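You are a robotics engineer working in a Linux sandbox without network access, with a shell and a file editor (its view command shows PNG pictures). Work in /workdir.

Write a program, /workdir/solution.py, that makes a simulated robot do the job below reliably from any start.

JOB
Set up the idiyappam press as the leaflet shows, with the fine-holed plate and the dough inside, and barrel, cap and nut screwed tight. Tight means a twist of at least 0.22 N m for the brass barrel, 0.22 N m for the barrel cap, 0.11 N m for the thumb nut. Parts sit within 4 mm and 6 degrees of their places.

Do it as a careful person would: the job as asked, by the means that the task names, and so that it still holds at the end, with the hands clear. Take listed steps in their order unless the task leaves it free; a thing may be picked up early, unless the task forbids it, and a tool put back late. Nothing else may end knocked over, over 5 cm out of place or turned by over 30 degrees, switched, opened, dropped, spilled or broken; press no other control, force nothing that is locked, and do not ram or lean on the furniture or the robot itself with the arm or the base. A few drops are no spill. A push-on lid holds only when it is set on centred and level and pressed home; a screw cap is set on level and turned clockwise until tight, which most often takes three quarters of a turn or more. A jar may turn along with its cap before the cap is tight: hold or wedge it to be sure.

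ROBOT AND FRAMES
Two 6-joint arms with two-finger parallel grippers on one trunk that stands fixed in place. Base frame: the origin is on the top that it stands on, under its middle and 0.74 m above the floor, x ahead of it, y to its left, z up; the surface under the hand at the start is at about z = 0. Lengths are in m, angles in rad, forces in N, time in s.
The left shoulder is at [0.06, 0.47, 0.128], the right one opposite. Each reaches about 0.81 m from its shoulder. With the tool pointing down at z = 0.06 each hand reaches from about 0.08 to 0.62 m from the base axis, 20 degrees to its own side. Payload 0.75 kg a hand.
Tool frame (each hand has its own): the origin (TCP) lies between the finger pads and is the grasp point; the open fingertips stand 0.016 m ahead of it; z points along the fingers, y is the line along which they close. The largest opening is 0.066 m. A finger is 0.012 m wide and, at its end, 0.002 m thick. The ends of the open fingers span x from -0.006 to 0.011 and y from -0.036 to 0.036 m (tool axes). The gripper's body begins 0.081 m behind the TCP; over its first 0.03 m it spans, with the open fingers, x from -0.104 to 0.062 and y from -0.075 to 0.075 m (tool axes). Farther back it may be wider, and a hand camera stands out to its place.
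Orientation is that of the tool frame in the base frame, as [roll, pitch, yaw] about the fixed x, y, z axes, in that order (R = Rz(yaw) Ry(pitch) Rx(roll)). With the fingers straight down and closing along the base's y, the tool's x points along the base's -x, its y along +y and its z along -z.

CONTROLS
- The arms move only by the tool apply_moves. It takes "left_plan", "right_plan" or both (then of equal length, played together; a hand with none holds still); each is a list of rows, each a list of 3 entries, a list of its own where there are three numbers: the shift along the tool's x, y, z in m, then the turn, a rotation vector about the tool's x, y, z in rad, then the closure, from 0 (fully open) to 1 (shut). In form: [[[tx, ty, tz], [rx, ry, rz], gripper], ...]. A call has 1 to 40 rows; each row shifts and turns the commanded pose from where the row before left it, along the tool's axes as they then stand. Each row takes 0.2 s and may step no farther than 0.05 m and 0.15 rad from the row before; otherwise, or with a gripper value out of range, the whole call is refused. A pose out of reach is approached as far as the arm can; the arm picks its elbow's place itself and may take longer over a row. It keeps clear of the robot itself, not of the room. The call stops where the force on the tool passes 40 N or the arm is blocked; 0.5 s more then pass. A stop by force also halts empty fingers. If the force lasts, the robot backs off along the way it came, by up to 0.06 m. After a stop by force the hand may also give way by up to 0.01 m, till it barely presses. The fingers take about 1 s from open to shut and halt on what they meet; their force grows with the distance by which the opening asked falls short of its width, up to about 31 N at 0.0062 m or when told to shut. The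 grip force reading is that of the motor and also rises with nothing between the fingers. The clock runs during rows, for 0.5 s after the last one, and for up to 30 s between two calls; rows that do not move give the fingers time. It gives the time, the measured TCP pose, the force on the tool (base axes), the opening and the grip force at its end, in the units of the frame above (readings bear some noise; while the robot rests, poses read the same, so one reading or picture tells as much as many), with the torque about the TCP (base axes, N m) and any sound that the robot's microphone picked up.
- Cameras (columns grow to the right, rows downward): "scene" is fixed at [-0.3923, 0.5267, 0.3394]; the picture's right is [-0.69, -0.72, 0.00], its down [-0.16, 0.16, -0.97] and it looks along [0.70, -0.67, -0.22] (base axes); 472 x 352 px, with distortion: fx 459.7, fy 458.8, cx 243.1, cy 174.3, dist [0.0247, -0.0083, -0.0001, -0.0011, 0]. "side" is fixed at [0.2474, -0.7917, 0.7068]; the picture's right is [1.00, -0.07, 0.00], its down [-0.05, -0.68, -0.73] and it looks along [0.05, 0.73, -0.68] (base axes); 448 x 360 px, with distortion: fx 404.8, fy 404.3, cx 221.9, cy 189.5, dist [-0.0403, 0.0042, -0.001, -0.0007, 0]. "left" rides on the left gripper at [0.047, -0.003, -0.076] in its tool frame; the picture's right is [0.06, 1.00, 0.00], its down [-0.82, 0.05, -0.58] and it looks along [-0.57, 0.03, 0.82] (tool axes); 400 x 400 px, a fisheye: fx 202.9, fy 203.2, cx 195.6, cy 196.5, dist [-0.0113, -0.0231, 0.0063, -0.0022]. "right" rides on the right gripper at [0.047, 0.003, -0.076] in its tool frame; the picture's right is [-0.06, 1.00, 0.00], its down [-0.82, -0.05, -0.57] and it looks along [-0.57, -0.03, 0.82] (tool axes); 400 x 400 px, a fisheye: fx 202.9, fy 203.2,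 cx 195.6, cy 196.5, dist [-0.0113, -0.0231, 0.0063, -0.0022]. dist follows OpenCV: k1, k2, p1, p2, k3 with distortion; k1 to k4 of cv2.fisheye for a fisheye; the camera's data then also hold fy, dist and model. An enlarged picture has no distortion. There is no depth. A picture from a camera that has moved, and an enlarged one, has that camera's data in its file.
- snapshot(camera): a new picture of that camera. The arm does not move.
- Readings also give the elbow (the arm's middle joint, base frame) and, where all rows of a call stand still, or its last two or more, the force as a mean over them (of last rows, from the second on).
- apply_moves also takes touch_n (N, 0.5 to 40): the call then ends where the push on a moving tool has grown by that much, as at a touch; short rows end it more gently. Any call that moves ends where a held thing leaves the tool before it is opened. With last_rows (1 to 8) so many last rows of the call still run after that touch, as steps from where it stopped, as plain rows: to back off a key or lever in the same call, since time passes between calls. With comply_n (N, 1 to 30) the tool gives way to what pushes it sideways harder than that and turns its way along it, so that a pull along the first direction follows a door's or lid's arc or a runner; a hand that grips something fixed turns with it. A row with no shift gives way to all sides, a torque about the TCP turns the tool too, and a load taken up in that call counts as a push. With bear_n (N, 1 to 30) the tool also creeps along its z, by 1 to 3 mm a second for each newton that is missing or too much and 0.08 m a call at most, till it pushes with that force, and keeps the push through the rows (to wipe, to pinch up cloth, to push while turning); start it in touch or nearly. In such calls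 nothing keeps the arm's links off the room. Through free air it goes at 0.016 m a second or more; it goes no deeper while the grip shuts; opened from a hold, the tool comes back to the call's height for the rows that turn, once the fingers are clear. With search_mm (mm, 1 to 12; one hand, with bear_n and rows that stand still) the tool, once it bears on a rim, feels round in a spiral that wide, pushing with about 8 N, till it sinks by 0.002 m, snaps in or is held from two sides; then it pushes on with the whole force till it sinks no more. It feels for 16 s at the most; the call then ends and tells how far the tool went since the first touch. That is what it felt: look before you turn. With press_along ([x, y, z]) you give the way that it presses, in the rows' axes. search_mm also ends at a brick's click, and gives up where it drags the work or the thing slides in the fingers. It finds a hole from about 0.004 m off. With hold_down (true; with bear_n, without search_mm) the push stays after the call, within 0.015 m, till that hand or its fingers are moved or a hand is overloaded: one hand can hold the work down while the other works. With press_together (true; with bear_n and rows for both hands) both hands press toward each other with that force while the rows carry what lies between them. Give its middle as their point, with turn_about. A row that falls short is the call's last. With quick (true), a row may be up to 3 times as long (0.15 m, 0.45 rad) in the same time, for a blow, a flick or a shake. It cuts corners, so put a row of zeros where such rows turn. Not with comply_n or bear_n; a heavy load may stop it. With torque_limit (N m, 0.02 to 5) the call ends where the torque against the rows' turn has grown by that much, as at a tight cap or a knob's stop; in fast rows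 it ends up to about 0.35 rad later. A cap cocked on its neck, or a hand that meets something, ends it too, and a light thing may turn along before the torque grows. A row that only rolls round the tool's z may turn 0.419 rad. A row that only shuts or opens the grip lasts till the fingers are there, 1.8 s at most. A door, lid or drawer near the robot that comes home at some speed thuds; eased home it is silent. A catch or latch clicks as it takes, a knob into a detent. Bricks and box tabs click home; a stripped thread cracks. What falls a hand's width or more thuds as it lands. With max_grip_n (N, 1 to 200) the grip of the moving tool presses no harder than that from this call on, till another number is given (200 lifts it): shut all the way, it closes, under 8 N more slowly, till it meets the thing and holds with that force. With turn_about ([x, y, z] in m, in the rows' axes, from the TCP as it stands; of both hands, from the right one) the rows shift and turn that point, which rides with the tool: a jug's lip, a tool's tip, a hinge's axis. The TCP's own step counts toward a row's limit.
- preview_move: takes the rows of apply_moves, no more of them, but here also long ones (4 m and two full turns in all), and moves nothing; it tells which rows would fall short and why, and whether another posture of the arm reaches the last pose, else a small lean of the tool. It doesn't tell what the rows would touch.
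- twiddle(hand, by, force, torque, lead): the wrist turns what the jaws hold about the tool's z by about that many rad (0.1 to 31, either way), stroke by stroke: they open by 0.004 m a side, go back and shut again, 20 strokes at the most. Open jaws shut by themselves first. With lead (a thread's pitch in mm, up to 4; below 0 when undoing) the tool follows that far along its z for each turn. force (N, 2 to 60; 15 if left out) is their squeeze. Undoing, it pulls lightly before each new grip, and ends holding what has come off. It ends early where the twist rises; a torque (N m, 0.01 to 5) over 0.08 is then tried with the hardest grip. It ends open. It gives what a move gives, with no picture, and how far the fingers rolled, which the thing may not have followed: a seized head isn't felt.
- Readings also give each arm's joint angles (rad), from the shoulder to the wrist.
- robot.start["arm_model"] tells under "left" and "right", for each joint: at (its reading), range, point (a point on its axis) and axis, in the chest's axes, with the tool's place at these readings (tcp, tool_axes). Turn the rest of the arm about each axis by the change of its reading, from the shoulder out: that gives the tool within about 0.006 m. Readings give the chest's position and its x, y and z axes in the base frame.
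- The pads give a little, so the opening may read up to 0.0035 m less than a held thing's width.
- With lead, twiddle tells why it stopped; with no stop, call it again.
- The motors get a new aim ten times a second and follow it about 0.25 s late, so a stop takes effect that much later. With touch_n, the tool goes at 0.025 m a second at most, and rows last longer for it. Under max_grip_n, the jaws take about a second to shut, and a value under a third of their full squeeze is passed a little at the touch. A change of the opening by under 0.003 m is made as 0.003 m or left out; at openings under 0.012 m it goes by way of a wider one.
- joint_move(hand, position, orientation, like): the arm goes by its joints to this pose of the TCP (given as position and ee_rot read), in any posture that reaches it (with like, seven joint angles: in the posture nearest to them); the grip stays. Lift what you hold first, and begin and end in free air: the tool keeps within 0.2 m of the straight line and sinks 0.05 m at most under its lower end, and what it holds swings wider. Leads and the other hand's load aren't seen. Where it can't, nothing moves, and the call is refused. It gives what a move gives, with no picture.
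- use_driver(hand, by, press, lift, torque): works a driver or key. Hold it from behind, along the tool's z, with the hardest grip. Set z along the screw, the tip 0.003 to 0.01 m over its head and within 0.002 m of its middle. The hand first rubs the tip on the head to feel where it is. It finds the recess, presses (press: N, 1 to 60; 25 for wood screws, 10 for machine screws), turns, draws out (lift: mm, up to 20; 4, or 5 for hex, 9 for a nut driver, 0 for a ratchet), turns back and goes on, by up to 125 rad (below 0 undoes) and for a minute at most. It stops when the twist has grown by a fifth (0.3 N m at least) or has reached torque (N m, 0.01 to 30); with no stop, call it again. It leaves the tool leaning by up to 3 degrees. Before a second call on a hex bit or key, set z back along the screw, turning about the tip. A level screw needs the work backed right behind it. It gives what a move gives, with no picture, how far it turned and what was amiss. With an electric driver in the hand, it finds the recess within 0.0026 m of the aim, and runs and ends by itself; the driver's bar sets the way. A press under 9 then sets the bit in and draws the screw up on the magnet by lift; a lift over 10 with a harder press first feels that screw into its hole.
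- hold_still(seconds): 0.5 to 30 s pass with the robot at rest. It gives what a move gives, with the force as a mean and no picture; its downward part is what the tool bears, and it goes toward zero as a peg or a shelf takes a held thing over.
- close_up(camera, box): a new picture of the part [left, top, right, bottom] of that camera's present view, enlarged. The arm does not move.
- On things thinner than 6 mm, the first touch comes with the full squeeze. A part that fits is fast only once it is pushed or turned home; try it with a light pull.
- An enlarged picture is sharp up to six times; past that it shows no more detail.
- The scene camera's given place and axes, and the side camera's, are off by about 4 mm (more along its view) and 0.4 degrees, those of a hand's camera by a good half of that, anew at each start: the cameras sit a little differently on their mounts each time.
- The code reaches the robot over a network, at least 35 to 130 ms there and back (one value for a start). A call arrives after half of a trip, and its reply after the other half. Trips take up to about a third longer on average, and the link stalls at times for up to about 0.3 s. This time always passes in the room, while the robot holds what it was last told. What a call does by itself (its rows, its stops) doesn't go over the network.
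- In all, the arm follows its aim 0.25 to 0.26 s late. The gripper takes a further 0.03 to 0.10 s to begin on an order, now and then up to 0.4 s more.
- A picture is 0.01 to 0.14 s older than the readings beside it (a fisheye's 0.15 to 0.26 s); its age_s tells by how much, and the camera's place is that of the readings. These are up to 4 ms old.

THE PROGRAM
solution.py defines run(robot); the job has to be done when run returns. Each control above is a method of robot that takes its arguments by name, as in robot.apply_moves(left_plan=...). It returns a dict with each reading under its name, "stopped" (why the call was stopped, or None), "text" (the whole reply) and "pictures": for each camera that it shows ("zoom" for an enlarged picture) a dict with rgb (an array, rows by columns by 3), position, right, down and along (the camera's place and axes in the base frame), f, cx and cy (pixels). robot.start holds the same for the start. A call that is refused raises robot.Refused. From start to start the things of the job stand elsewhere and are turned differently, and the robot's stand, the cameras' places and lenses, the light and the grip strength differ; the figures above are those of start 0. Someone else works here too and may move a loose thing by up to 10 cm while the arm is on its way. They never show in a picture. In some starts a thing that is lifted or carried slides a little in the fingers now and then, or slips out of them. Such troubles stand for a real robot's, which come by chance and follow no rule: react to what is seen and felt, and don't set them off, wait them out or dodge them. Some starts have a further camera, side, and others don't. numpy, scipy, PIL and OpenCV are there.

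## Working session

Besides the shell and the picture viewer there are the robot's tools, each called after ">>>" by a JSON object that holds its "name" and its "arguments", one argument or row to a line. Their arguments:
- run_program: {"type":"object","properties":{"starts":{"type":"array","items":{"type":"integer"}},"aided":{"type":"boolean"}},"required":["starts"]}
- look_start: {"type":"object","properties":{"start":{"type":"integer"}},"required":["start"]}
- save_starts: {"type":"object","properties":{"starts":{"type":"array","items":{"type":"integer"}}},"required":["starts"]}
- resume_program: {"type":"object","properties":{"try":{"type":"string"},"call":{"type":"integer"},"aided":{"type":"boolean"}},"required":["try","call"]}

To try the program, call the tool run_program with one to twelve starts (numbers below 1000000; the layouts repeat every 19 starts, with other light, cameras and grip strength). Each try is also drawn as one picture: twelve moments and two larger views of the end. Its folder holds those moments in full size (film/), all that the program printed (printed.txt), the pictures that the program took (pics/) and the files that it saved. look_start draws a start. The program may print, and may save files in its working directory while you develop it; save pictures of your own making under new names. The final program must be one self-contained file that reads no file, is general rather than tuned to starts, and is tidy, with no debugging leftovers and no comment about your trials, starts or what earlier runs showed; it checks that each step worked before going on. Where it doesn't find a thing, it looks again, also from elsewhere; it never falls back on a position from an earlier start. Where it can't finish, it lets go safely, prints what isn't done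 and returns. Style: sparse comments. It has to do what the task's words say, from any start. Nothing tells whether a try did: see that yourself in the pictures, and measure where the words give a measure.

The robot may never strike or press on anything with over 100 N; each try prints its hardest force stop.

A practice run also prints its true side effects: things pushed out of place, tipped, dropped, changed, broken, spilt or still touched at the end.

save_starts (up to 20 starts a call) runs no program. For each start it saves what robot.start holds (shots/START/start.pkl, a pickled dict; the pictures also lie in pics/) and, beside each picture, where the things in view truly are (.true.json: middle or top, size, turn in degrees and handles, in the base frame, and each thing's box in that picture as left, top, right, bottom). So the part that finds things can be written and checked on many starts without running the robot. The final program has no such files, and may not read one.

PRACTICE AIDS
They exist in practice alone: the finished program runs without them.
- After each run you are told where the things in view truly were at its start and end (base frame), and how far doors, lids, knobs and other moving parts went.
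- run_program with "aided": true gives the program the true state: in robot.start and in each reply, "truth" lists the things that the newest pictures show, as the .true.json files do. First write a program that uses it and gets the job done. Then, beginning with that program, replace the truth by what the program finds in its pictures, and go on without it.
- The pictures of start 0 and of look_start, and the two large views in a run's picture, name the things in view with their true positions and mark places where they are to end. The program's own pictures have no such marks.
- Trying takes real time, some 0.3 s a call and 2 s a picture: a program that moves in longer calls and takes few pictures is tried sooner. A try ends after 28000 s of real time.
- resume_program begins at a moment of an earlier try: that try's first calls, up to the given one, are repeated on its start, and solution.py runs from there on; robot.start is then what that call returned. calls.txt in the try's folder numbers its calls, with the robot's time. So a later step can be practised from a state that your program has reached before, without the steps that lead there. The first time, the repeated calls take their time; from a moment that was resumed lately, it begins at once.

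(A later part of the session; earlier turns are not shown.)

```bash
cd /workdir && cat src/f_room.py src/g_find.py
```

```text
# ---------------------------------------------------------------- keeping clear

FINGER_BOXES = np.array([[(-7, 0, 6), (12, 4, 15)], [(-15, 0, -12), (15, 10, 6)], [(-19, 1, -23), (18, 15, -12)],
                         [(-25, 1, -35), (21, 19, -23)], [(-38, 4, -81), (29, 34, -35)]]) * MM
BODY_BOXES = np.array([[(-110, -80, -115), (66, 80, -77)], [(-125, -80, -165), (66, 80, -115)],
                       [(30, -25, -95), (72, 25, -60)]]) * MM
BODY_CORNERS = np.array([c for box in BODY_BOXES for c in itertools.product(*box.T)])
BODY_POINTS = Shape(*(Block(*box / MM) for box in BODY_BOXES), grain=30).points
POST = Shape(rod((0, 0, 0), (0, 0, 50), 52), rod((0, 0, 50), (0, 0, 110), 38), rod((0, 0, 100), (-190, 0, 600), 22),
             grain=18).points
PEDESTAL = Shape(rod((0, 0, 0), (0, 0, 15), 105), rod((0, 0, 15), (0, 0, 90), 68), grain=22).points
LINK_RADIUS = 0.045


def box_distance(P, boxes):
    if not len(P):
        return 1.0
    outside = np.maximum(np.maximum(boxes[:, 0] - P[:, None], P[:, None] - boxes[:, 1]), 0)
    return np.sqrt((outside ** 2).sum(2).min())


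def link_distance(P, a, b):
    t = np.clip((P - a) @ (b - a) / ((b - a) @ (b - a)), 0, 1)
    return norm(P - a - t[:, None] * (b - a), axis=1).min() - LINK_RADIUS


def arm_points(arm):
    elbow, wrist, T = arm.chain(arm.q)
    joints = [arm.shoulder, elbow, wrist, backed(T, 0.16)[:3, 3]]
    links = [rod(a / MM, b / MM, LINK_RADIUS / MM) for a, b in zip(joints, joints[1:])]
    fingers = [(c + [0, arm.width / 2, 0]) * [1, side, 1] for c in FINGER for side in (-1, 1)]
    return np.r_[Shape(*links, grain=35).points, apply(arm.tool, np.concatenate([BODY_POINTS, *fingers]))]


class Room:
    """What one arm has to keep clear of."""

    def __init__(self, arm, others, things, wall):
        self.arm, self.wall = arm, wall
        robot = [POST, *map(arm_points, others)] + [PEDESTAL + arm.shoulder * [1, side, 0] for side in (-1, 1)]
        self.points = np.concatenate(robot + [apply(thing.T, thing.shape.points) for thing in things])

    def hand_gap(self, T, width):
        P = (self.points - T[:3, 3]) @ T[:3, :3]
        P = P[(np.abs(P - [-0.025, 0, -0.07]) < [0.14, 0.125, 0.135]).all(1)]
        beside = np.c_[P[:, 0], np.abs(P[:, 1]) - width / 2, P[:, 2]]
        body = apply(T, BODY_CORNERS)
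        lowest = apply(T, np.concatenate(FINGER) * [1, 0, 1])[:, 2].min() - abs(T[2, 1]) * (width / 2 + 3 * MM)
        return min(box_distance(P, BODY_BOXES), box_distance(beside, FINGER_BOXES), lowest + 2 * MM,
                   body[:, 2].min(), self.wall - body[:, 0].max(), 0.04)

    def load_gap(self, shape, T):
        P = (self.points - T[:3, 3]) @ T[:3, :3]
        P = P[norm(P - shape.middle, axis=1) < shape.radius + 0.04]
        return min(shape.tree.query(P)[0].min(initial=1) - 2 * MM, 0.04)

    def gap(self, q, width, in_hand=None):
        """The least distance from the arm at q, and what it carries, to anything else."""
        elbow, wrist, _ = self.arm.chain(q)
        T = self.arm.tool_at(q)
        least = min(self.hand_gap(T, width), link_distance(self.points, elbow, wrist),
                    link_distance(self.points, wrist, backed(T, 0.16)[:3, 3]))
        if in_hand is not None:
            shape, S = self.arm.load.shape, T @ in_hand
            least = min(least, self.load_gap(shape, S), apply(S, shape.points)[:, 2].min())
        return least

    def raised(self, q, height):
        """A posture like q with the tool at least that high, drawn in toward the shoulder where it has to be."""
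        T = self.arm.tool_at(q)
        inward = unit((self.arm.shoulder - T[:3, 3]) * [1, 1, 0])
        for pull_in in (0, 0.03, 0.07, 0.12):
            higher = self.arm.reach(shifted(T, max(height - T[2, 3], 0) * UP + pull_in * inward), 0.3)
            if higher is not None and np.abs(higher - q).max() < 1.2:
                return higher
        return q

    def spaced(self, corners, step):
        path = []
        for a, b in zip(corners, corners[1:]):
            middle = self.arm.chain((a + b) / 2)[2]
            d = np.abs(gap(self.arm.chain(a)[2], middle)) + np.abs(gap(self.arm.chain(b)[2], middle))
            n = int(max(norm(d[:3]) / step, norm(d[3:]) / 0.11, np.abs(b - a).max() / 0.14)) + 1
            if np.abs(b - a).max() > 1e-6:
                path += [a + (b - a) * k / n for k in range(1, n + 1)]
        return path or [corners[-1]]

    def route(self, goal):
        """The clearest of some ways to the posture goal."""
        arm = self.arm
        start, measure = arm.q, lambda q: self.gap(q, arm.width, arm.in_hand)
        ends = min(measure(start), measure(goal))
        ways = [[start, self.raised(start, height), self.raised(goal, height), goal]
                for height in (0.15, 0.19, 0.23, 0.27, 0.31)]
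        for a, b in [way[1:3] for way in ways[::2]]:
            drawn_in = [np.r_[q[0], -0.35, 1.75, 0, 1.74, q[5]] for q in (a, b)]
            ways += [[start, a, drawn_in[0], b, goal], [start, a, drawn_in[1], b, goal],
                     [start, a, *drawn_in, b, goal]]
        ways.insert(0 if apart(arm.tool, arm.tool_at(goal)) < 0.06 else 5, [start, goal])
        best, best_gap = None, min(0.006, 0.5 * ends)
        for way in ways:
            path = self.spaced(way, 0.03 if arm.load else 0.04)
            least = 1.0
            for q in self.spaced(way, 0.015):
                near_end = min(np.abs(q - start).max(), np.abs(q - goal).max())
                least = min(least, measure(q) + max(0.02 - ends, 0) * max(1 - near_end / 0.12, 0))
                if least <= best_gap:
                    break
            else:
                best, best_gap = path, least
                if least > 0.018:
                    break
        if best is None:
            raise Trouble(f"there is no clear way for the {arm.side} arm")
        return best


# ---------------------------------------------------------------- finding things

ON_TABLE = [0.01, 0.01, 0.0001, 0.002, 0.002, 0.3]
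NEAR_BY = [0.008, 0.008, 0.003, 0.015, 0.015, 0.3]
ROUGHLY = [0.02, 0.02, 0.02, 0.1, 0.1, 0.3]


def overlap(view, thing, T):
    """How well the thing at T covers its colour in the view (None if out of sight), and a better T."""
    pieces = [view.project(apply(T, P)) for P in thing.patch.pieces]
    uv, middle = np.concatenate(pieces), apply(T, thing.patch.middle)
    if view.sample(view.free, uv).mean() < 0.55:
        return None, T
    pad = int(0.012 * view.focal[0] / norm(middle - view.eye)) + 1
    low, high = np.clip(uv.min(0) - pad, 0, None).astype(int), np.clip(uv.max(0) + pad, 0, view.size).astype(int)
    window = np.s_[low[1]:high[1], low[0]:high[0]]
    free = view.free[window]
    drawn = np.zeros(free.shape, np.uint8)
    for piece in pieces:
        cv2.fillConvexPoly(drawn, cv2.convexHull(np.clip((piece - low) * 8, -3e4, 3e4).astype(np.int32)), 1, shift=3)
    seen = view.colours[thing.colour][window] & free & (cv2.dilate(drawn, np.ones((2 * pad + 1,) * 2)) > 0)
    drawn = (drawn > 0) & free
    if not seen.any() or not drawn.any():
        return 0.0, T
    step = (np.argwhere(seen).mean(0) - np.argwhere(drawn).mean(0))[::-1]
    shift = view.at_height(view.project(middle[None]) + step, middle[2])[0] - middle
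    return (seen & drawn).sum() / (seen | drawn).sum(), shifted(T, shift)


def match(views, thing, T):
    scores = [s for s in (overlap(view, thing, T)[0] for view in views) if s is not None]
    return sum(scores) / (len(scores) + 0.2)


def turned(thing, T, angle):
    middle = pose(thing.centre(T))
    return middle @ spin(angle) @ inverse(middle) @ T


def matched(thing, T, like):
    """T turned about its own axis, as far as the thing's symmetry allows, to be most like another pose."""
    turn = heading(like[:3, 0] @ T[:3, :3])
    return T @ spin(turn - wrap(turn, thing.period) if thing.period else turn)


def is_round(thing, T):
    return not thing.period and abs(T[2, 2]) > 0.99


def align(view, thing, T):
    """T shifted and turned on the table to cover the thing's colour."""
    for angle in (0.2, 0.1, 0.05):
        options = [T] if is_round(thing, T) else [turned(thing, T, a) for a in (0, -angle, angle)]
        T = max((overlap(view, thing, S) for S in options), key=lambda result: result[0] or 0)[1]
    return T


def blobs(view, colour):
    """Middles and areas of the patches of a colour; thin glints are left out."""
    mask = (view.colours[colour] & view.free).astype(np.uint8)
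    kernel = np.ones((1 + 2 * int(view.focal[0] / 100),) * 2, np.uint8)
    mask = cv2.morphologyEx(mask, cv2.MORPH_OPEN if colour in ("steel", "white") else cv2.MORPH_CLOSE, kernel)
    _, _, stats, middles = cv2.connectedComponentsWithStats(mask)
    return [(uv, area) for uv, area in zip(middles[1:], stats[1:, 4]) if area > 25]


def guesses(view, thing, allowed):
    for (uv, area), rest in itertools.product(blobs(view, thing.colour), thing.rests):
        middle = apply(rest, thing.patch.middle)
        spot = view.at_height(uv, middle[2])[0]
        extent = np.sqrt(area) * norm(spot - view.eye) / view.focal[0]
        if allowed(spot) and 0.35 < extent / thing.patch.radius < 3:
            period = thing.period if thing.period and rest[2, 2] > 0.99 else 2 * np.pi
            angles = [0] if is_round(thing, rest) else np.arange(0, period - 0.01, 0.45)
            options = [pose(spot) @ spin(a) @ pose(-middle) @ rest for a in angles]
            scored = sorted(((overlap(view, thing, T)[0] or 0, i) for i, T in enumerate(options)), reverse=True)
            yield from (align(view, thing, options[i]) for score, i in scored[:2] if score > 0.25)


def alike(thing, A, B):
    turn = abs(wrap(heading(A[:, 0]) - heading(B[:, 0]), thing.period or 2 * np.pi))
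    return norm(A[:3, 3] - B[:3, 3]) < 0.008 and A[:3, 2] @ B[:3, 2] > 0.95 and (turn < 0.3 or is_round(thing, A))


def candidates(views, thing, allowed, hiders=(), spread=ON_TABLE):
    """The likeliest poses of the thing, best first, each with a score of colour and edges."""
    scored = [(match(views, thing, T), T) for view in views for T in guesses(view, thing, allowed)]
    distinct = []
    for score, T in sorted(scored, key=lambda item: -item[0]):
        if score > 0.25 and len(distinct) < 5 and not any(alike(thing, T, S) for S in distinct):
            distinct.append(T)
    found = []
    for T in distinct:
        near = sorted(views, key=lambda view: -(overlap(view, thing, T)[0] or 0))[:4]
        blurs = WIDE[4 - min(int(near[0].focal[0] / 100), 4):]
        fit = Fit(near, thing.shape, T, spread, hiders, blurs)
        found.append(((match(views, thing, fit.T) + fit.quality) / 2, fit.T))
    return sorted(found, key=lambda item: 0.05 * lean(item[1]) - item[0])


def find_leaflet(views, leaflet):
    """The pose at which the sheet is pale and what lies round its lower part is not, or None."""
    face = [(x, 0, z) for x in np.linspace(-0.195, 0.195, 7) for z in (0.015, 0.06, 0.14)]
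    sides = [(x, 0, z) for x in (-0.235, 0.235) for z in (0.01, 0.03, 0.06, 0.09)]
    front = [(x, -0.115, 0) for x in np.linspace(-0.2, 0.2, 7)]
    points = np.r_[apply(SHEET[1], face + sides), front]
    sign = np.r_[np.ones(len(face)), np.full(len(sides) + len(front), -1.4)]
    places = [pose((x, y, 0), rot_z(a)) for x in np.arange(0.36, 0.85, 0.018) for y in np.arange(-0.45, 0.45, 0.025)
              for a in np.arange(-2.0, -1.1, 0.08)]
    P, seen, pale = np.concatenate([apply(T, points) for T in places]), 0.3, 0
    for view in views:
        uv = view.project(P)
        free = view.sample(view.free, uv)
        seen, pale = seen + free, pale + free * (view.sample(view.colours["pale"], uv) - 0.5)
    scores = (pale / seen).reshape(len(places), -1) @ sign / len(sign)
    if scores.max() > 0.2:
        return Fit(views, leaflet.shape, places[scores.argmax()], ON_TABLE, blurs=(5, 3, 2, 1)).T
    return None


def hole_count(view, T):
    """How many separate holes show in the face of a plate at T."""
    x, y = np.mgrid[-0.02:0.02:160j, -0.02:0.02:160j]
    top = 8 * MM if T[:3, 2] @ (view.eye - T[:3, 3]) > 0 else 0
    uv = view.project(apply(T, np.c_[x.ravel(), y.ravel(), np.full(x.size, top)]))
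    face = cv2.remap(view.lab[..., 0], uv.reshape(160, 160, 2).astype(np.float32), None, cv2.INTER_LINEAR)
    ground = cv2.morphologyEx(face, cv2.MORPH_CLOSE, np.ones((15, 15)))
    dark = (face < 0.86 * ground) & (np.hypot(x, y) < 0.02)
    areas = cv2.connectedComponentsWithStats(dark.astype(np.uint8))[2][1:, 4]
    return int(((areas > 6) & (areas < 150)).sum())


def calibrate_mount(arm):
    """Finds where the camera sits on the hand from the open fingertips."""
    tips = Shape(*(Wire((FINGERTIP + [0, arm.width / 2 / MM, 0]) * [1, side, 1]) for side in (-1, 1)))
    view = arm.close_up(apply(arm.tool, tips.points), 0.006)
    view.free[:] = True
    spread = [0.003] * 3 + [0.002] * 3
    fits = [Fit([view], tips, arm.tool @ pose((x, y, 0)), spread, blurs=WIDE)
            for x, y in itertools.product((-0.003, 0, 0.003), repeat=2)]
    best = max(fits, key=lambda fit: fit.quality)
    if best.quality > 0.6:
        arm.mount = arm.seen_mount = inverse(best.T) @ view.T


def most_unlike(postures, count):
    """So many of the postures, as unlike each other as may be, in the order of the wrist's roll."""
    scaled = np.reshape(postures, (-1, 6)) * [2, 2, 2, 1.5, 1.5, 0.5]
    chosen = [0][:len(postures)]
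    while len(chosen) < min(count, len(postures)):
        chosen.append(np.min([norm(scaled - scaled[i], axis=1) for i in chosen], 0).argmax())
    return sorted((postures[i] for i in chosen), key=lambda q: q[5])


def calibrate_joints(arms, sights, stand):
    """Fits the arms' joint offsets to sights (view, fit) of the stand; gives its pose and each sight's miss."""
    spread = np.tile([0.02, 0.006, 0.006, 0.045, 0.02, 0.05] + [0.0004] * 3 + [0.003] * 3, len(arms))
    floor = np.diag([0.0003 ** 2] * 3 + [0.002 ** 2] * 3)
    weights = [np.linalg.inv(np.linalg.cholesky(4 * np.linalg.inv(fit.information + np.eye(6)) + floor))
               for _, fit in sights]
    seen = [inverse(view.T) @ fit.T for view, fit in sights]

    def settle(x):
        for arm, y in zip(arms, x[3:].reshape(-1, 12)):
            arm.offsets, arm.mount = y[:6], nudge(arm.seen_mount, y[6:])
        T = pose((x[0], x[1], 0), rot_z(x[2]))
        return T, [gap(view.arm.tool_at(view.q) @ view.arm.mount @ S, T) for (view, _), S in zip(sights, seen)]

    def residuals(x):
        return np.concatenate([W @ miss for W, miss in zip(weights, settle(x)[1])] + [x[3:] / spread])

    start = np.r_[stand[:2, 3], heading(stand[:, 0]), np.concatenate([np.r_[a.offsets, np.zeros(6)] for a in arms])]
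    T, misses = settle(least_squares(residuals, start, loss="soft_l1", x_scale=0.01).x)
    for arm in arms:
        arm.read(arm.reply)
    return T, norm(np.array(misses)[:, :3], axis=1)
```

```bash
cd /workdir && cat src/h_cell.py src/i_plan.py
```

```text
# ---------------------------------------------------------------- the work place

SURVEY = [(0.38, 0.38, 0), (0.32, 0.12, 0), (0.19, 0.1, np.pi), (0.2, 0.3, np.pi)]
SECOND_SURVEY = [(0.17, 0.2, 0), (0.3, 0.56, 0), (0.42, 0.2, 0), (0.3, 0.2, np.pi), (0.1, 0.22, -2.4),
                 (0.26, 0.55, np.pi)]
SURE = 0.48


class Cell:
    """The two arms and what is known of the things round them."""

    def __init__(self, robot):
        self.robot, self.kit = robot, Kit()
        self.arms = [Arm(robot, "left"), Arm(robot, "right")]
        self.arms[0].mate, self.arms[1].mate = self.arms[::-1]
        self.fitted, self.calibrated = [], False

    def known(self, *without):
        return [thing for thing in self.kit.things if thing.T is not None and thing not in without]

    def hiders(self, *without):
        return [(thing.shape, thing.T) for thing in self.known(*without)]

    def room(self, arm, *without, alone=False):
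        wall = 0.6 if self.kit.leaflet.T is None else self.kit.leaflet.T[0, 3] + 0.085
        return Room(arm, [] if alone else [arm.mate], self.known(arm.load, *without), wall)

    def travel(self, arm, T):
        q = arm.reach(T, 0)
        if q is None:
            raise Trouble(f"the {arm.side} arm does not reach its place")
        arm.follow(self.room(arm).route(q), rest=2)

    def park(self, arm):
        T = pose((0.3, -0.5 * arm.sign, 0.25), DOWN)
        if norm(gap(T, arm.tool)[:3]) > 0.02:
            self.travel(arm, T)

    def survey(self, spots):
        views = []
        for arm in self.arms:
            self.park(arm.mate)
            for x, y, yaw in spots:
                with contextlib.suppress(Trouble):
                    self.travel(arm, pose((x, -y * arm.sign, 0.25), rot_z(-yaw * arm.sign) @ DOWN))
                    if arm.seen_mount is None:
                        calibrate_mount(arm)
                    views.append(arm.snapshot())
            if arm.seen_mount is None:
                raise Trouble(f"the {arm.side} camera does not show the fingertips")
        return views

    def viewpoints(self, arm, middle, distances):
        """Postures from which the camera looks at a point."""
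        for tilt, turn, roll, distance in itertools.product((0, 0.35, 0.7), np.arange(-2, 3) * 0.6, around(8),
                                                            distances):
            R = rot_z(heading(middle - arm.shoulder) + turn) @ rot_y(np.pi - tilt) @ rot_z(roll)
            T = pose(middle, R) @ pose((-0.045, 0, -distance))
            q = arm.reach(T)
            if q is not None and T[0, 3] > 0.12:
                yield q

    def face(self, middle):
        """Takes a hand's camera near a point; gives the arm."""
        for arm in sorted(self.arms, key=lambda arm: norm(middle - arm.shoulder)):
            self.park(arm.mate)
            room = self.room(arm)
            for q in sorted(self.viewpoints(arm, middle, (0.07, 0.1)), key=lambda q: norm(q - arm.q) + strain(q)):
                if room.gap(q, OPENING) > 0.03:
                    arm.follow(room.route(q), rest=2)
                    return arm
        raise Trouble("no hand can go near for a close look")

    def sight_stand(self, arm, border):
        stand = self.kit.stand
        view = arm.close_up(apply(stand.T, stand.shape.points), border)
        fit = Fit([view], stand.shape, stand.T, ROUGHLY, blurs=WIDE)
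        if fit.quality < 0.6:
            for _, T in candidates([view], stand, lambda spot: True, spread=ROUGHLY)[:1]:
                fit = Fit([view], stand.shape, matched(stand, T, stand.T), ROUGHLY, blurs=WIDE)
        return (view, fit) if fit.quality > 0.5 else None

    def calibrate(self):
        """Learns the arms' joint offsets by looking at the stand from many postures; tells whether they agree."""
        stand, sights, misses = self.kit.stand, [], []
        for arm in self.arms[::-1]:
            self.park(arm.mate)
            room = self.room(arm)
            pool = [q for q in self.viewpoints(arm, stand.centre(), (0.17, 0.22))
                    if arm.tool_at(q)[2, 3] > 0.16 and room.gap(q, OPENING) > 0.035]
            for i, q in enumerate(most_unlike(pool, 8)):
                with contextlib.suppress(Trouble):
                    arm.follow(room.route(q), rest=2)
                    sight = self.sight_stand(arm, 0.04 if i < 3 else 0.015)
                    if sight:
                        sights.append(sight)
                        stand.T, misses = calibrate_joints(self.arms, sights, stand.T)
        counts = [sum(view.arm is arm and miss < 2 * MM for (view, _), miss in zip(sights, misses))
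                  for arm in self.arms]
        return min(counts) >= 6

    def is_vacant(self, spot, *without):
        """Whether a patch of colour at the spot is neither on the leaflet nor on a thing already found."""
        if spot[0] < -0.09 or abs(spot[1]) > 0.66:
            return False
        if self.kit.leaflet.T is not None:
            x, y, _ = apply(inverse(self.kit.leaflet.T), spot)
            if y > 0.1 or (abs(x) < 0.23 and y > -0.1):
                return False
        return all(other.shape.tree.query(apply(inverse(other.T), spot))[0] > 0.012
                   and norm(spot[:2] - other.centre()[:2]) > 0.02
                   for other in self.known(self.kit.leaflet, self.kit.saucer, *without))

    def find(self, views, thing):
        found = candidates(views, thing, lambda spot: self.is_vacant(spot, thing), self.hiders(thing))
        thing.T = found[0][1] if found and found[0][0] > SURE - 0.08 * (thing.colour == "white") else None
        return thing.T is not None

    def move_press(self, T):
        stand = self.kit.stand
        for part in self.fitted:
            part.T = T @ inverse(stand.T) @ part.T
        stand.T = T

    def find_press(self, views):
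        stand, press = self.kit.stand, self.kit.press(self.fitted)
        found = [each for view in views
                 for each in candidates([view], press, lambda spot: self.is_vacant(spot, stand, *self.fitted))]
        score, T = max(found, key=lambda each: each[0], default=(0, None))
        if score > SURE:
            self.move_press(T if stand.T is None else matched(stand, T, stand.T))
        return score > SURE

    def find_plates(self, views):
        """Finds the plates on their pegs or on the table, and tells the fine one by its many holes."""
        kit = self.kit
        plates = [plate for plate in (kit.plate, *kit.spares) if plate not in self.fitted]
        pegs = [] if kit.rest.T is None else [kit.rest.T @ pose((x, 0, PEG_TOP)) for x in PEGS]
        seen = [Fit(views, kit.plate.shape, T, ON_TABLE, blurs=(3, 2, 1)).T for T in pegs]
        for plate, T in zip(plates, [T for T in seen if match(views, kit.plate, T) > 0.45]):
            plate.T = T
        for plate in plates:
            if plate.T is None:
                self.find(views, plate)
        if kit.plate in plates:
            for plate in [plate for plate in plates if plate.T is not None]:
                view = self.face(plate.centre()).close_up(apply(plate.T, plate.shape.points), 0.012)
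                plate.T = best_fit([view], plate.shape, plate.T, NEAR_BY).T
                if hole_count(view, plate.T) > 20:
                    plate.T, kit.plate.T = kit.plate.T, plate.T
                    return
            kit.plate.T = None

    def find_loose(self, views):
        kit = self.kit
        for thing in (kit.rest, kit.barrel, kit.cap, kit.plunger, kit.nut, kit.handle):
            if thing.T is None:
                self.find(views, thing)
        if kit.dough.T is None and self.find(views, kit.dish):
            kit.saucer.T, kit.dough.T = kit.dish.T, shifted(kit.dish.T, SAUCER_FLOOR * UP)
        for thing in (kit.saucer, kit.dough):
            if thing.T is None:
                self.find(views, thing)
        self.find_plates(views)

    def take_stock(self):
        """Looks the table over and finds everything anew, from further places too while a part is missing."""
        kit, views = self.kit, []
        for spots in (SURVEY, SECOND_SURVEY):
            views += self.survey(spots)
            for thing in self.known(kit.stand, kit.leaflet, *self.fitted):
                thing.T = None
            if kit.leaflet.T is None:
                kit.leaflet.T = find_leaflet(views, kit.leaflet)
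            found = self.find_press(views)
            if found and not self.calibrated:
                self.calibrated = self.calibrate()
                if not self.calibrated:
                    raise Trouble("the sights of the stand do not agree")
                for view in views:
                    view.place()
                kit.leaflet.T = find_leaflet(views, kit.leaflet)
            if found:
                self.find_loose(views)
                if all(part.T is not None for part in kit.parts):
                    break
        if not found:
            raise Trouble("the stand is not to be seen")


# ---------------------------------------------------------------- choosing grips

APPROACH, LIFT = 0.06, 0.04
TILTS = np.r_[np.arange(-165, 181, 15), 40, 130, -140] * DEG  # the last three just allow a low part to be turned over


def strain(q):
    """A cost that grows as joints come near their limits."""
    margin = np.minimum(q - JOINT_LOW, JOINT_HIGH - q) / SLACK
    return float(np.exp(-margin / 1.5).sum())


def grips(part, T):
    """Grips on the part at T, with their tilts, that have the fingers closing about level and pointing down."""
    for turn in around(2) if part.period == np.pi else heading(T[2]) + around(24):
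        ahead, beside, up = T[2, :3] @ rot_z(turn)
        for tilt in TILTS:
            if abs(beside) < 0.3 and np.sin(tilt) * ahead + np.cos(tilt) * up > 0.48:
                yield tilt, part.grip(turn, tilt)


def holds(part, T, rooms, slack=0.5, away=APPROACH, above=LIFT, slant=np.pi):
    """For each arm and tilt, the cost and the pose of the best grip on the part at T."""
    best = {}
    for room in rooms:
        arm, options = room.arm, []
        for tilt, G in grips(part, T):
            tool = T @ G
            q = arm.reach(tool, slack) if abs(tilt) < slant + 0.01 else None
            if q is not None:
                near = [arm.reach(S, slack) for S in (backed(tool, away), shifted(tool, above * UP))]
                if all(p is not None and np.abs(p - q).max() < 1 for p in near):
                    slope = np.arccos(-tool[2, 2].clip(-1, 1))
                    stretch = np.exp((norm(tool[:2, 3] - arm.shoulder[:2]) - part.reach) / 0.02)
                    cost = strain(q) + 0.3 * strain(near[1]) + slope + slope ** 2 + stretch + 5 * abs(tool[2, 1])
                    options.append((cost, tilt, G, q, near[0]))
        for cost, tilt, G, q, before in sorted(options, key=lambda option: option[0]):
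            if cost < best.get((arm, tilt), (np.inf,))[0]:
                clear = min(room.gap(q, part.opening), room.gap(before, part.opening))
                cost += 1.5 * np.exp(-clear / 0.006)
                if clear > 2.5 * MM and cost < best.get((arm, tilt), (np.inf,))[0]:
                    best[arm, tilt] = cost, G
    return best


def free_places(part, rest, room, turns):
    """Poses on the table, well apart, at which the part has room in that way of resting."""
    low = KDTree(room.points[room.points[:, 2] < 0.1, :2])
    grid = np.mgrid[0.1:0.47:0.01, -0.34:0.35:0.01].reshape(2, -1).T
    for T in [spin(turn) @ rest for turn in turns]:
        footprint = np.unique((apply(T, part.shape.points)[:, :2] / 0.012).round(), axis=0) * 0.012
        space = low.query(grid[:, None] + footprint, distance_upper_bound=0.04)[0].min(1).clip(0, 0.04)
        spots = []
        for i in np.argsort(0.15 * np.abs(grid[:, 1]) - space):
            if space[i] > 0.015 and all(norm(grid[i] - s) > 0.04 + 0.25 * len(turns) ** 0.5 * abs(s[1]) for s in spots):
                spots.append(grid[i])
                yield shifted(T, np.r_[grid[i], 0])


def next_hop(part, goals, rooms, away):
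    """The arm and grip for taking the part now, and where to put it down (None: it can go straight on).

    goals holds a cost for each arm and tilt with which the part can be put on.
    """
    here = holds(part, part.T, rooms, away=away, above=min(away, LIFT))
    onward = {key: (cost, None) for key, cost in goals.items()}
    stops = []
    for rests in ([], part.rests[:1], part.rests[1:2]):
        for rest in rests:
            turns = around(6) if rest[2, 2] < 0.99 else around(12)[:6] if part.period == np.pi else [0]
            stops += [(T, holds(part, T, rooms, 1.2)) for T in free_places(part, rest, rooms[0], turns)]
        for _, (T, there) in itertools.product(range(3), stops):
            rest_cost = min((there[key][0] + onward[key][0] for key in there if key in onward), default=np.inf)
            for key, (cost, G) in there.items():
                total = cost + rest_cost + 2 + norm(T[:2, 3] - part.T[:2, 3])
                if total < onward.get(key, (np.inf,))[0]:
                    onward[key] = total, (T, G)
        ways = [(here[key][0] + onward[key][0], i, key) for i, key in enumerate(here) if key in onward]
        if ways:
            key = min(ways)[2]
            return key[0], here[key][1], onward[key][1]
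    raise Trouble(f"neither hand can take the {part.name}")


def side_hold(room, part, point, slopes):
    """The best heading and grip for a hold from the side, below a hand that turns the nut, or None.

    point is the TCP's place in the part's frame, with the part's x turned to that heading.
    """
    arm, options = room.arm, []
    turner = pose(np.r_[part.T[:2, 3], 0.228], DOWN)
    room.points = np.concatenate([room.points, *(apply(turner @ spin(a), BODY_POINTS) for a in around(12))])
    for way, slope, roll in itertools.product(around(36), slopes, around(2)):
        G = pose(point, rot_y(np.pi / 2 + slope) @ rot_z(roll))
        qs = [arm.reach(backed(pose(part.T[:3, 3], rot_z(way)) @ G, away), 0.5) for away in (0, APPROACH)]
        if all(q is not None for q in qs) and np.ptp(qs, axis=0).max() < 1:
            clear = min(room.gap(q, 0.04) for q in qs)
            if clear > 3 * MM:
                options.append((max(map(strain, qs)) + 3 * np.exp(-clear / 0.01) + abs(slope), way, G))
    return min(options, key=lambda option: option[0])[1:] if options else None
```

```bash
cd /workdir && cat src/j_job.py
```

```text
# ---------------------------------------------------------------- handling

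IN_HAND = [0.003, 0.001, 0.003, 0.015, 0.1, 0.05]
UPRIGHT = [0.008, 0.008, 0.002, 0.005, 0.005, 0.3]
AT_SEAT = [0.002, 0.002, 0.002, 0.01, 0.01, 0.2]
LEVEL = [0.002, 0.002, 0.0001, 0.001, 0.001, 0.2]
ASKEW = [0.003, 0.003, 0.004, 0.06, 0.06, 0.2]
SEEN = 0.55


class Handling(Cell):
    """Taking parts up and putting them down."""

    def top(self):
        return max(part.T[2, 3] + part.length for part in (self.kit.stand, *self.fitted))

    def is_over_press(self, T):
        return apart(T, self.kit.stand.T) < 0.04 and T[2, 3] > 0.04

    def look_at(self, arm, thing, spread=NEAR_BY, made_of=()):
        """Corrects the thing's pose from a close-up; tells whether it was seen."""
        view = arm.close_up(apply(thing.T, thing.shape.points), 0.012)
        fit = best_fit([view], thing.shape, thing.T, spread, self.hiders(thing, *made_of))
        if fit.quality > SEEN:
            thing.T = fit.T if thing.period else matched(thing, fit.T, thing.T)
        return fit.quality > SEEN

    def look_in_hand(self, arm):
        part, shape = arm.load, arm.load.shape
        if part is self.kit.dough:
            part.T = part.T @ spin(heading(arm.tool[:3, 1] @ part.T[:3, :3]) - np.pi / 2)
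            shape = Shape((DOUGH, np.diag([1, min((arm.width + MM) / part.width, 1), 1, 1])))
        view = arm.close_up(apply(part.T, shape.points), 0.008)
        fit = best_fit([view], shape, part.T, IN_HAND, axes=view.tool[:3, :3])
        if fit.quality > SEEN:
            part.T, arm.in_hand = fit.T, inverse(view.tool) @ fit.T
        return fit.quality > SEEN

    def approach(self, arm, part, G, away, opening):
        """Brings the open hand to the grip G, looking at the part on the way."""
        arm.open_to(opening)
        self.travel(arm, backed(part.T @ G, away))
        for distance in (0.4 * away, 0, 0):
            before = part.T
            if not self.look_at(arm, part):
                raise Trouble(f"the {part.name} is not where it was")
            if part is not self.kit.handle:
                G = spin(heading(before[:3, 0] @ part.T[:3, :3])) @ G
            miss = norm(gap(part.T @ G, arm.tool)[:3])
            if distance or miss > 0.005:
                arm.slide(backed(part.T @ G, distance), rest=2)
            elif miss > 1.2 * MM:
                arm.settle(part.T @ G, 1.2 * MM)

    def close_on(self, arm, part):
        arm.shut(part.squeeze)
        if not part.fills(arm.width):
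            raise Trouble(f"the {part.name} is not between the fingers")

    def pick(self, arm, part, G):
        on_press = self.is_over_press(part.T)
        self.park(arm.mate)
        self.approach(arm, part, G, part.away if on_press else APPROACH, part.opening)
        self.close_on(arm, part)
        arm.in_hand = inverse(arm.tool) @ part.T
        arm.in_hand[1, 3] -= apply(arm.in_hand, part.height * UP)[1]
        arm.load, arm.taken_from = part, None if on_press else (part.T, inverse(arm.in_hand))
        lift = max(self.top() + 0.012 - part.T[2, 3], 0.015) if on_press else LIFT
        arm.slide(shifted(arm.tool, lift * UP), rest=2)
        self.look_in_hand(arm)

    def let_go(self, arm, away=APPROACH):
        part, arm.load, arm.in_hand = arm.load, None, None
        arm.open_to(part.opening, rest=1)
        arm.slide(backed(arm.tool, away), rest=2)

    def put_down(self, arm, T, G):
        part = arm.load
        goal = T @ G @ arm.in_hand
        goal = pose(T[:3, 3], swing(goal[:3, 2], T[:3, 2]) @ goal[:3, :3])
        self.travel(arm, arm.holding(shifted(goal, LIFT * UP)))
        self.look_in_hand(arm)
        goal = matched(part, goal, part.T)
        arm.slide(arm.holding(shifted(goal, -MM * UP)), step=0.008, rest=2, free=False)
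        self.let_go(arm)
        part.T = goal
        self.look_at(arm, part)

    def set_aside(self, arm):
        """Puts the load back where it was, or on a free spot."""
        part, room = arm.load, self.room(arm)
        if self.is_over_press(part.T):
            arm.slide(shifted(arm.tool, max(self.top() + 0.012 - part.T[2, 3], 0) * UP), step=0.005)
        G = inverse(arm.in_hand)
        rest = min(part.rests, key=lambda rest: abs(lean(rest) - lean(part.T)))
        spots = [(T, G) for T in free_places(part, rest, room, around(8))]
        for place in [arm.taken_from] * bool(arm.taken_from) + spots:
            q = arm.reach(place[0] @ place[1])
            if arm.load and q is not None and room.gap(q, part.opening) > 2 * MM:
                with contextlib.suppress(Trouble):
                    return self.put_down(arm, *place)
            if arm.load and not part.fills(arm.width):
                return None
        raise Trouble(f"there is no place to put the {part.name} down")

    def free_hands(self):
        """Empties both hands without dropping anything and draws them back."""
        for arm in self.arms:
            if arm.load and arm.load.fills(arm.width):
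                self.set_aside(arm)
            arm.load = arm.in_hand = None
            if self.kit.stand.T is not None and self.room(arm).gap(arm.q, arm.width) < 0.012:
                arm.open_to(arm.width + 0.02, rest=1)
                for away in (0.025, 0.02, 0.02):
                    with contextlib.suppress(Trouble):
                        arm.slide(backed(arm.tool, away))
            arm.open_to(OPENING)


# ---------------------------------------------------------------- the job

STROKE = 5.2
SQUARE_TOP, PLAY = 0.014, 9 * DEG  # of the plunger's square, above the handle's seat and each way in its hole
STEM_HOLD, HANDLE_HOLD = ((-0.003, 0, 0.042), (0, 0.08)), ((-0.064, 0, 0.008), (0, -0.15, -0.3))
LOOKS = np.array([(45, 28, 0), (25, 25, 35), (45, 55, 20), (10, 20, 50), (0, 60, 40), (20, 20, 0), (0, 0, 0)]) * MM
SPIRAL = [radius * MM * rot_z(k * np.pi / 4)[0] for k, radius in enumerate([*np.linspace(0.8, 2.6, 22), 1.3, 0])]


class Job(Handling):
    def __init__(self, robot):
        super().__init__(robot)
        self.to_do, self.tight = list(self.kit.parts), []

    def upright_arm(self, T, slack):
        """The arm that works best pointing straight down over the stand at T, or None."""
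        costs = {}
        for arm in self.arms:
            R = rot_z(heading(T[:3, 3] - arm.shoulder)) @ DOWN
            qs = [arm.reach(pose(T[:3, 3] + z * UP, R), slack) for z in (0.12, 0.265)]
            if all(q is not None for q in qs):
                costs[arm] = strain(qs[1])
        return min(costs, key=costs.get, default=None)

    def turner(self):
        arm = self.upright_arm(self.kit.stand.T, 0.2)
        if arm is None:
            raise Trouble("no hand reaches over the press")
        return arm

    def place_stand(self):
        """Slides the stand, as little as will do, if no hand can screw the parts on where it is."""
        kit, stand = self.kit, self.kit.stand
        if self.upright_arm(stand.T, 0.2 if self.fitted else 0.8):
            return
        held = next((part for part in (kit.cap, kit.barrel) if part in self.fitted), stand)
        rooms = [self.room(arm, stand, *self.fitted, alone=True) for arm in self.arms]
        here = holds(held, held.T, [self.room(arm, held, alone=True) for arm in self.arms], slant=30 * DEG)
        options = []
        for shift in np.mgrid[-0.16:0.161:0.008, -0.16:0.161:0.008, 0:1].reshape(3, -1).T:
            if norm(shift) < 0.16 and self.upright_arm(shifted(stand.T, shift), 1.3):
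                space = min(rooms[0].load_gap(stand.shape, T) for T in line(stand.T, shifted(stand.T, shift), 0.02))
                options += [(20 * norm(shift) + 3 * np.exp(-space / 0.01) + cost, arm, G, shift)
                            for (arm, _), (cost, G) in here.items()
                            if space > 0.004 and arm.reach(shifted(held.T @ G, shift)) is not None]
        if not options:
            raise Trouble("there is no place for the stand within reach")
        _, arm, G, shift = min(options, key=lambda option: option[0])
        self.park(arm.mate)
        self.approach(arm, held, G, APPROACH, held.opening)
        self.close_on(arm, held)
        self.move_press(shifted(stand.T, arm.drag(shift)))
        arm.open_to(held.opening, rest=1)
        arm.slide(backed(arm.tool, APPROACH), rest=2)
        self.look_at_press(arm)
        if self.upright_arm(stand.T, 0.5) is None:
            raise Trouble("the stand is still out of reach")

    def seat(self, part):
        """The part's pose on the press. The handle goes on a quarter turn from there, across the hand at the stem."""
        kit, host = self.kit, part.host
        middle = np.r_[apply(host.T, host.length * UP)[:2], host.T[2, 3] + part.seat - host.seat]
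        if part is not kit.handle:
            return pose(middle)
        hold = side_hold(self.room(self.turner().mate, part, kit.plunger, kit.nut, alone=True), kit.cap, *STEM_HOLD)
        return pose(middle, rot_z(hold[0] if hold else 0))

    def fetch(self, part):
        """Gets the part into a hand, held so that it can be put on."""
        rooms = [self.room(arm, part, alone=True) for arm in self.arms]
        T = shifted(self.seat(part), (part.drop(part.grip(0, 0)) + 0.003) * UP)
        goals = holds(part, T, rooms, 0.3, part.away, self.top() + 0.012 - T[2, 3], part.slant)
        for _ in range(5):
            away = part.away if self.is_over_press(part.T) else APPROACH
            arm, G, stop = next_hop(part, {key: cost for key, (cost, _) in goals.items()}, rooms, away)
            self.pick(arm, part, G)
            if stop is None:
                return arm
            self.put_down(arm, *stop)
        raise Trouble(f"no good grip was found on the {part.name}")

    def look_at_press(self, arm, host=None):
        """Corrects the poses of the press and of the part on it that is to take the next one."""
        stand = self.kit.stand
        firm = [part for part in self.tight if part is not self.kit.nut]
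        press = self.kit.press(firm)
        press.T = pose(stand.T[:3, 3] * [1, 1, 0], rot_z(heading(stand.T[:, 0])))
        self.move_press(press.T)
        if not self.look_at(arm, press, UPRIGHT, [stand, *firm]):
            raise Trouble("the stand is not where it was")
        self.move_press(press.T)
        if host in self.fitted:
            host.T = stand.T @ pose(host.seat * UP, rot_z(heading(host.T[:3, 0] @ stand.T[:3, :3])))
            self.look_at(arm, host, AT_SEAT)

    def hover(self, arm, part):
        """The best turn of the part on its seat, and a tool pose beside the press from which to see both."""
        room, seat, options = self.room(arm), self.seat(part), []
        turns, sides = (around(2), (-2, 2)) if part is self.kit.handle else (around(24), (-1, 1))
        mouth = 0.025 * circle(1, 0.3) + np.r_[seat[:2, 3], self.top()]
        for (rank, (ahead, beside, back)), side in itertools.product(enumerate(LOOKS), sides):
            ways = []
            for turn in turns:
                tool = arm.holding(seat @ spin(turn))
                above = shifted(tool, (self.top() + 0.012 - seat[2, 3]) * UP)
                look = shifted(backed(above, back), above[:3, :2] @ [-ahead, side * beside] * [1, 1, 0])
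                qs = [arm.reach(T, 0.2) for T in (tool, above, look)]
                if all(q is not None for q in qs) and np.ptp(qs, axis=0).max() < 1:
                    clear = min(room.hand_gap(T, arm.width) for T in (above, look))
                    cost = sum(map(strain, qs)) + 0.1 * abs(qs[0][5]) + 3 * np.exp(-clear / 0.006) + 0.5 * rank
                    ways.append((cost, (seat @ spin(turn))[:3, :3], look, qs[2]))
            for cost, R, look, q in sorted(ways, key=lambda way: way[0])[:1]:
                options.append((cost + 8 * max(0.7 - arm.sight(q, mouth), 0), R, look))
        if not options:
            raise Trouble(f"the {arm.side} hand cannot bring the {part.name} over the press")
        return min(options, key=lambda option: option[0])[1:]

    def lower(self, arm, T, press=0.0):
        """Lowers the load to T in short stages and feels round where it is held up; tells whether it got there."""
        part = arm.load
        drop = part.T[2, 3] - T[2, 3]
        for height in np.linspace(drop, -press, int(abs(drop + press) / 0.004) + 2)[1:]:
            goal, due = arm.holding(shifted(T, height * UP)), T[2, 3] + max(height, 0)
            arm.slide(goal, step=0.002, rest=1, free=False)
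            if part.T[2, 3] - due < 2.5 * MM:
                arm.learn(arm.angles(shifted(goal, 0.6 * (arm.tool[2, 3] - goal[2, 3]) * UP)) - arm.offsets, 0.6)
            else:
                arm.trace([shifted(goal, shift) for shift in SPIRAL], rest=1, free=False)
                if part.T[2, 3] - due > 4 * MM:
                    return False
        return True

    def insert(self, arm, part, T):
        """Lowers the part to its seat T, or to the start of its thread.

        The handle is turned on the way till it has found the square, and back to the middle of its play.
        """
        if part is self.kit.handle:
            if not self.lower(arm, shifted(T, SQUARE_TOP * UP), 0.004):
                return False
            way, feeling = np.copysign(1, arm.sign * arm.q[5]), shifted(T, (SQUARE_TOP - 0.005) * UP)
            turns = way * np.r_[np.linspace(0, np.pi / 2 + PLAY, 28), np.pi / 2 + PLAY * np.array([1, 0.6, 0.3, 0])]
            arm.trace([arm.holding(feeling @ spin(a)) for a in turns], free=False)
            T = T @ spin(turns[-1])
        drop = part.drop(inverse(arm.in_hand))
        return self.lower(arm, shifted(T, drop * UP), 0 if part.rim else 1.5 * MM)

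    def is_seated(self, arm, part, rise):
        """Looks whether the part sits level at its place, that far above its seat."""
        self.look_at_press(arm, part.host)
        place = pose(self.seat(part)[:3, 3] + rise * UP, rot_z(heading(part.T[:, 0])))
        for spread in (ASKEW, LEVEL):
            part.T = place
            if self.look_at(arm, part, spread) and norm(gap(part.T, place)[:3]) < 3.5 * MM and lean(part.T) < 5 * DEG:
                return True
        return False

    def put_on(self, arm, part):
        for _ in range(4):
            R, look = self.hover(arm, part)
            self.travel(arm, look)
            self.look_in_hand(arm)
            self.look_at_press(arm, part.host)
            T = pose(self.seat(part)[:3, 3], R)
            above = shifted(T, (self.top() + 0.012 - T[2, 3]) * UP)
            arm.slide(arm.holding(above), rest=2)
            if not self.look_in_hand(arm):
                raise Trouble(f"the {part.name} is not seen between the fingers")
            if self.lower(arm, shifted(above, -0.009 * UP)):
                arm.settle(arm.holding(shifted(above, -0.01 * UP)), 0.6 * MM, 3)
                if self.insert(arm, part, T):
                    T = pose(T[:3, 3] + part.rise * UP, rot_z(heading(part.T[:, 0])))
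                    self.let_go(arm, part.away)
                    part.T = T
                    if not self.is_seated(arm, part, part.rise):
                        raise Trouble(f"the {part.name} does not sit at its place")
                    return
            arm.slide(shifted(arm.tool, (above[2, 3] - part.T[2, 3]) * UP), step=0.004)
        raise Trouble(f"the {part.name} does not go down to its place")

    def take_from_above(self, arm, part, wrist):
        """Sets the open fingers round a part on the press, with the wrist rolled that far."""
        if not self.is_over_press(arm.tool) or lean(arm.tool) < np.pi - 0.1:
            level = rot_z(heading(part.T[:3, 3] - arm.shoulder) - wrist)
            part.T = pose(part.T[:3, 3], level)
            self.approach(arm, part, part.grip(0, 0), part.away, part.opening)
        arm.roll(wrist - arm.sign * arm.q[5], 0.41)
        if not self.look_at(arm, part, AT_SEAT):
            raise Trouble(f"the {part.name} is not seen on the press")
        part.T = pose(part.T[:3, 3], rot_z(heading(-arm.tool[:, 0])))
        arm.settle(part.T @ part.grip(0, 0), 0.8 * MM)
        arm.relax()

    def stroke(self, arm, part, angle, limit):
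        """Turns the part clockwise with one grip; gives how far, and whether the twist reached the limit."""
        self.take_from_above(arm, part, -np.sign(angle) * STROKE / 2)
        self.close_on(arm, part)
        start = arm.q[5]
        push = 0.008 if part is not self.kit.nut and angle > 0 else 0
        stopped = arm.roll(angle, 0.14, part.pitch, push, torque_limit=limit)
        tight, turned = stopped and "torque" in str(arm.reply["stopped"]), arm.sign * (arm.q[5] - start)
        arm.relax()
        arm.open_to(part.opening)
        return turned, tight

    def screw(self, arm, part, limit):
        """Turns the part down; tells whether the twist met the limit, and met it again at once with a new grip."""
        to_go, stops = (part.rise / part.pitch + 1.5) * 2 * np.pi, 0
        for _ in range(20):
            turned, tight = self.stroke(arm, part, STROKE, limit)
            room_left = part.T[2, 3] - part.host.T[2, 3] - (part.seat - part.host.seat)
            part.T = shifted(part.T, -np.clip(turned * part.pitch / (2 * np.pi), 0, max(room_left, 0)) * UP)
            to_go, stops = to_go - turned, tight + stops * (tight and turned < 0.7)
            if stops > 1 or to_go < 0:
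                break
        arm.slide(backed(arm.tool, part.away), rest=2)
        return stops > 1

    def screw_against(self, arm, limit, held, guide, way, G):
        """Turns the nut while the other hand holds a part from the side, with the grip G in the guide's frame."""
        helper = arm.mate
        if not self.is_over_press(arm.tool):
            self.park(arm)
        guide.T = matched(guide, guide.T, spin(way))
        self.approach(helper, guide, G, APPROACH, held.opening)
        helper.relax()
        self.close_on(helper, held)
        tight = self.screw(arm, self.kit.nut, limit)
        helper.open_to(held.opening, rest=1)
        helper.slide(backed(helper.tool, APPROACH))
        self.park(helper)
        return tight

    def screw_nut(self, arm):
        """The stem is held till the nut has clamped the handle in the middle of its play, and then the handle."""
        kit, torque = self.kit, self.kit.nut.torque
        hold = side_hold(self.room(arm.mate, kit.plunger, alone=True), kit.cap, *STEM_HOLD)
        if hold:
            self.screw_against(arm, 0.7 * torque, kit.plunger, kit.cap, *hold)
        hold = side_hold(self.room(arm.mate, kit.handle, alone=True), kit.handle, *HANDLE_HOLD)
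        if not hold:
            raise Trouble("no hand can hold the handle")
        self.turn_handle(arm, hold[0], np.pi, 6 * DEG)
        return self.screw_against(arm, 1.7 * torque, kit.handle, kit.handle, *hold)

    def tighten(self, part):
        arm = self.turner()
        self.park(arm.mate)
        if not (self.screw_nut(arm) if part is self.kit.nut else self.screw(arm, part, 1.4 * part.torque)):
            raise Trouble(f"the {part.name} does not get tight")
        if not self.is_seated(arm, part, 0):
            self.stroke(arm, part, -STROKE, 2 * part.torque)
            raise Trouble(f"the {part.name} has jammed on its thread")

    def look_round(self, arm, part, heights=(0,)):
        """Looks for the part at these heights over its seat, turned in any way; tells whether it was seen."""
        middle = self.kit.stand.T[:3, 3] + part.seat * UP
        turns = around(24)[:12] if part is self.kit.handle else [0]
        places = [pose(middle + height * UP, rot_z(turn)) for height in heights for turn in turns]
        view = arm.close_up(np.concatenate([apply(T, part.shape.points) for T in places]), 0.012)
        fit = max((Fit([view], part.shape, T, ASKEW, self.hiders(part), WIDE[1:]) for T in places),
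                  key=lambda fit: fit.quality)
        if fit.quality > SEEN:
            part.T = fit.T
        return fit.quality > SEEN

    def turn_handle(self, arm, way, period, within):
        """Turns nut, handle and plunger as one, till the handle has that heading, give or take whole periods."""
        kit = self.kit
        if not self.is_over_press(arm.tool):
            self.park(arm.mate)
            self.take_from_above(arm, kit.nut, 0)
            arm.slide(backed(arm.tool, kit.nut.away), rest=2)
        way -= heading(kit.stand.T[:, 0])
        for _ in range(5):
            if not self.look_round(arm, kit.handle):
                raise Trouble("the handle is not seen on the press")
            self.look_at_press(arm, kit.handle)
            off = wrap(heading(kit.handle.T[:, 0]) - heading(kit.stand.T[:, 0]) - way, period)
            if abs(off) < within:
                return
            self.take_from_above(arm, kit.nut, -off / 2)
            self.close_on(arm, kit.nut)
            arm.roll(off, 0.08)
            arm.open_to(kit.nut.opening, rest=1)
            arm.slide(backed(arm.tool, kit.nut.away), rest=2)
        raise Trouble("the handle does not turn as it should")

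    def mount(self, part):
        if part not in self.fitted:
            self.place_stand()
            if part.T is None:
                raise Trouble(f"the {part.name} is not to be seen")
            self.put_on(self.fetch(part), part)
            self.fitted.append(part)
        if part.torque and part not in self.tight:
            self.tighten(part)
            self.tight.append(part)
        if part is self.kit.nut:
            self.turn_handle(self.turner(), heading(self.kit.stand.T[:, 0]), np.pi / 3, 2 * DEG)  # as in the leaflet

    def find_on_press(self, part):
        """Looks for the part at its seat and above it; if it sits well, it counts as put on."""
        arm = self.face(part.centre(self.seat(part)))
        if self.look_round(arm, part, part.rise + np.array([0, 0.008, 0.016])):
            seen = part.T
            if self.is_seated(arm, part, part.rise):
                self.fitted.append(part)
            else:
                part.T = seen

    def recover(self, part):
        """Frees the hands and looks at everything again; a part that is not on the table may be on the press."""
        handle = self.kit.handle
        self.free_hands()
        at_press = part.T is not None and self.is_over_press(part.T)
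        self.take_stock()
        if handle in self.fitted:
            self.look_round(self.face(handle.centre()), handle)
        if part not in self.fitted and (at_press or part.T is None):
            self.find_on_press(part)

    def work(self):
        """Mounts the parts in their order. After a trouble it looks at everything again and goes on from there."""
        troubles, tries = (Trouble, self.robot.Refused), 0
        while self.to_do and tries < 5:
            try:
                if tries or not self.calibrated:
                    self.recover(self.to_do[0])
                self.mount(self.to_do[0])
                self.to_do.pop(0)
                tries = 0
            except troubles as trouble:
                print(f"Trouble: {trouble}.")
                tries += 1
        with contextlib.suppress(*troubles):
            self.free_hands()
        for arm in self.arms:
            with contextlib.suppress(*troubles):
                self.park(arm)


def run(robot):
    job = Job(robot)
    job.work()
    print("Not done: " + ", ".join(part.name for part in job.to_do) + "." if job.to_do else "The press is set up.")
```

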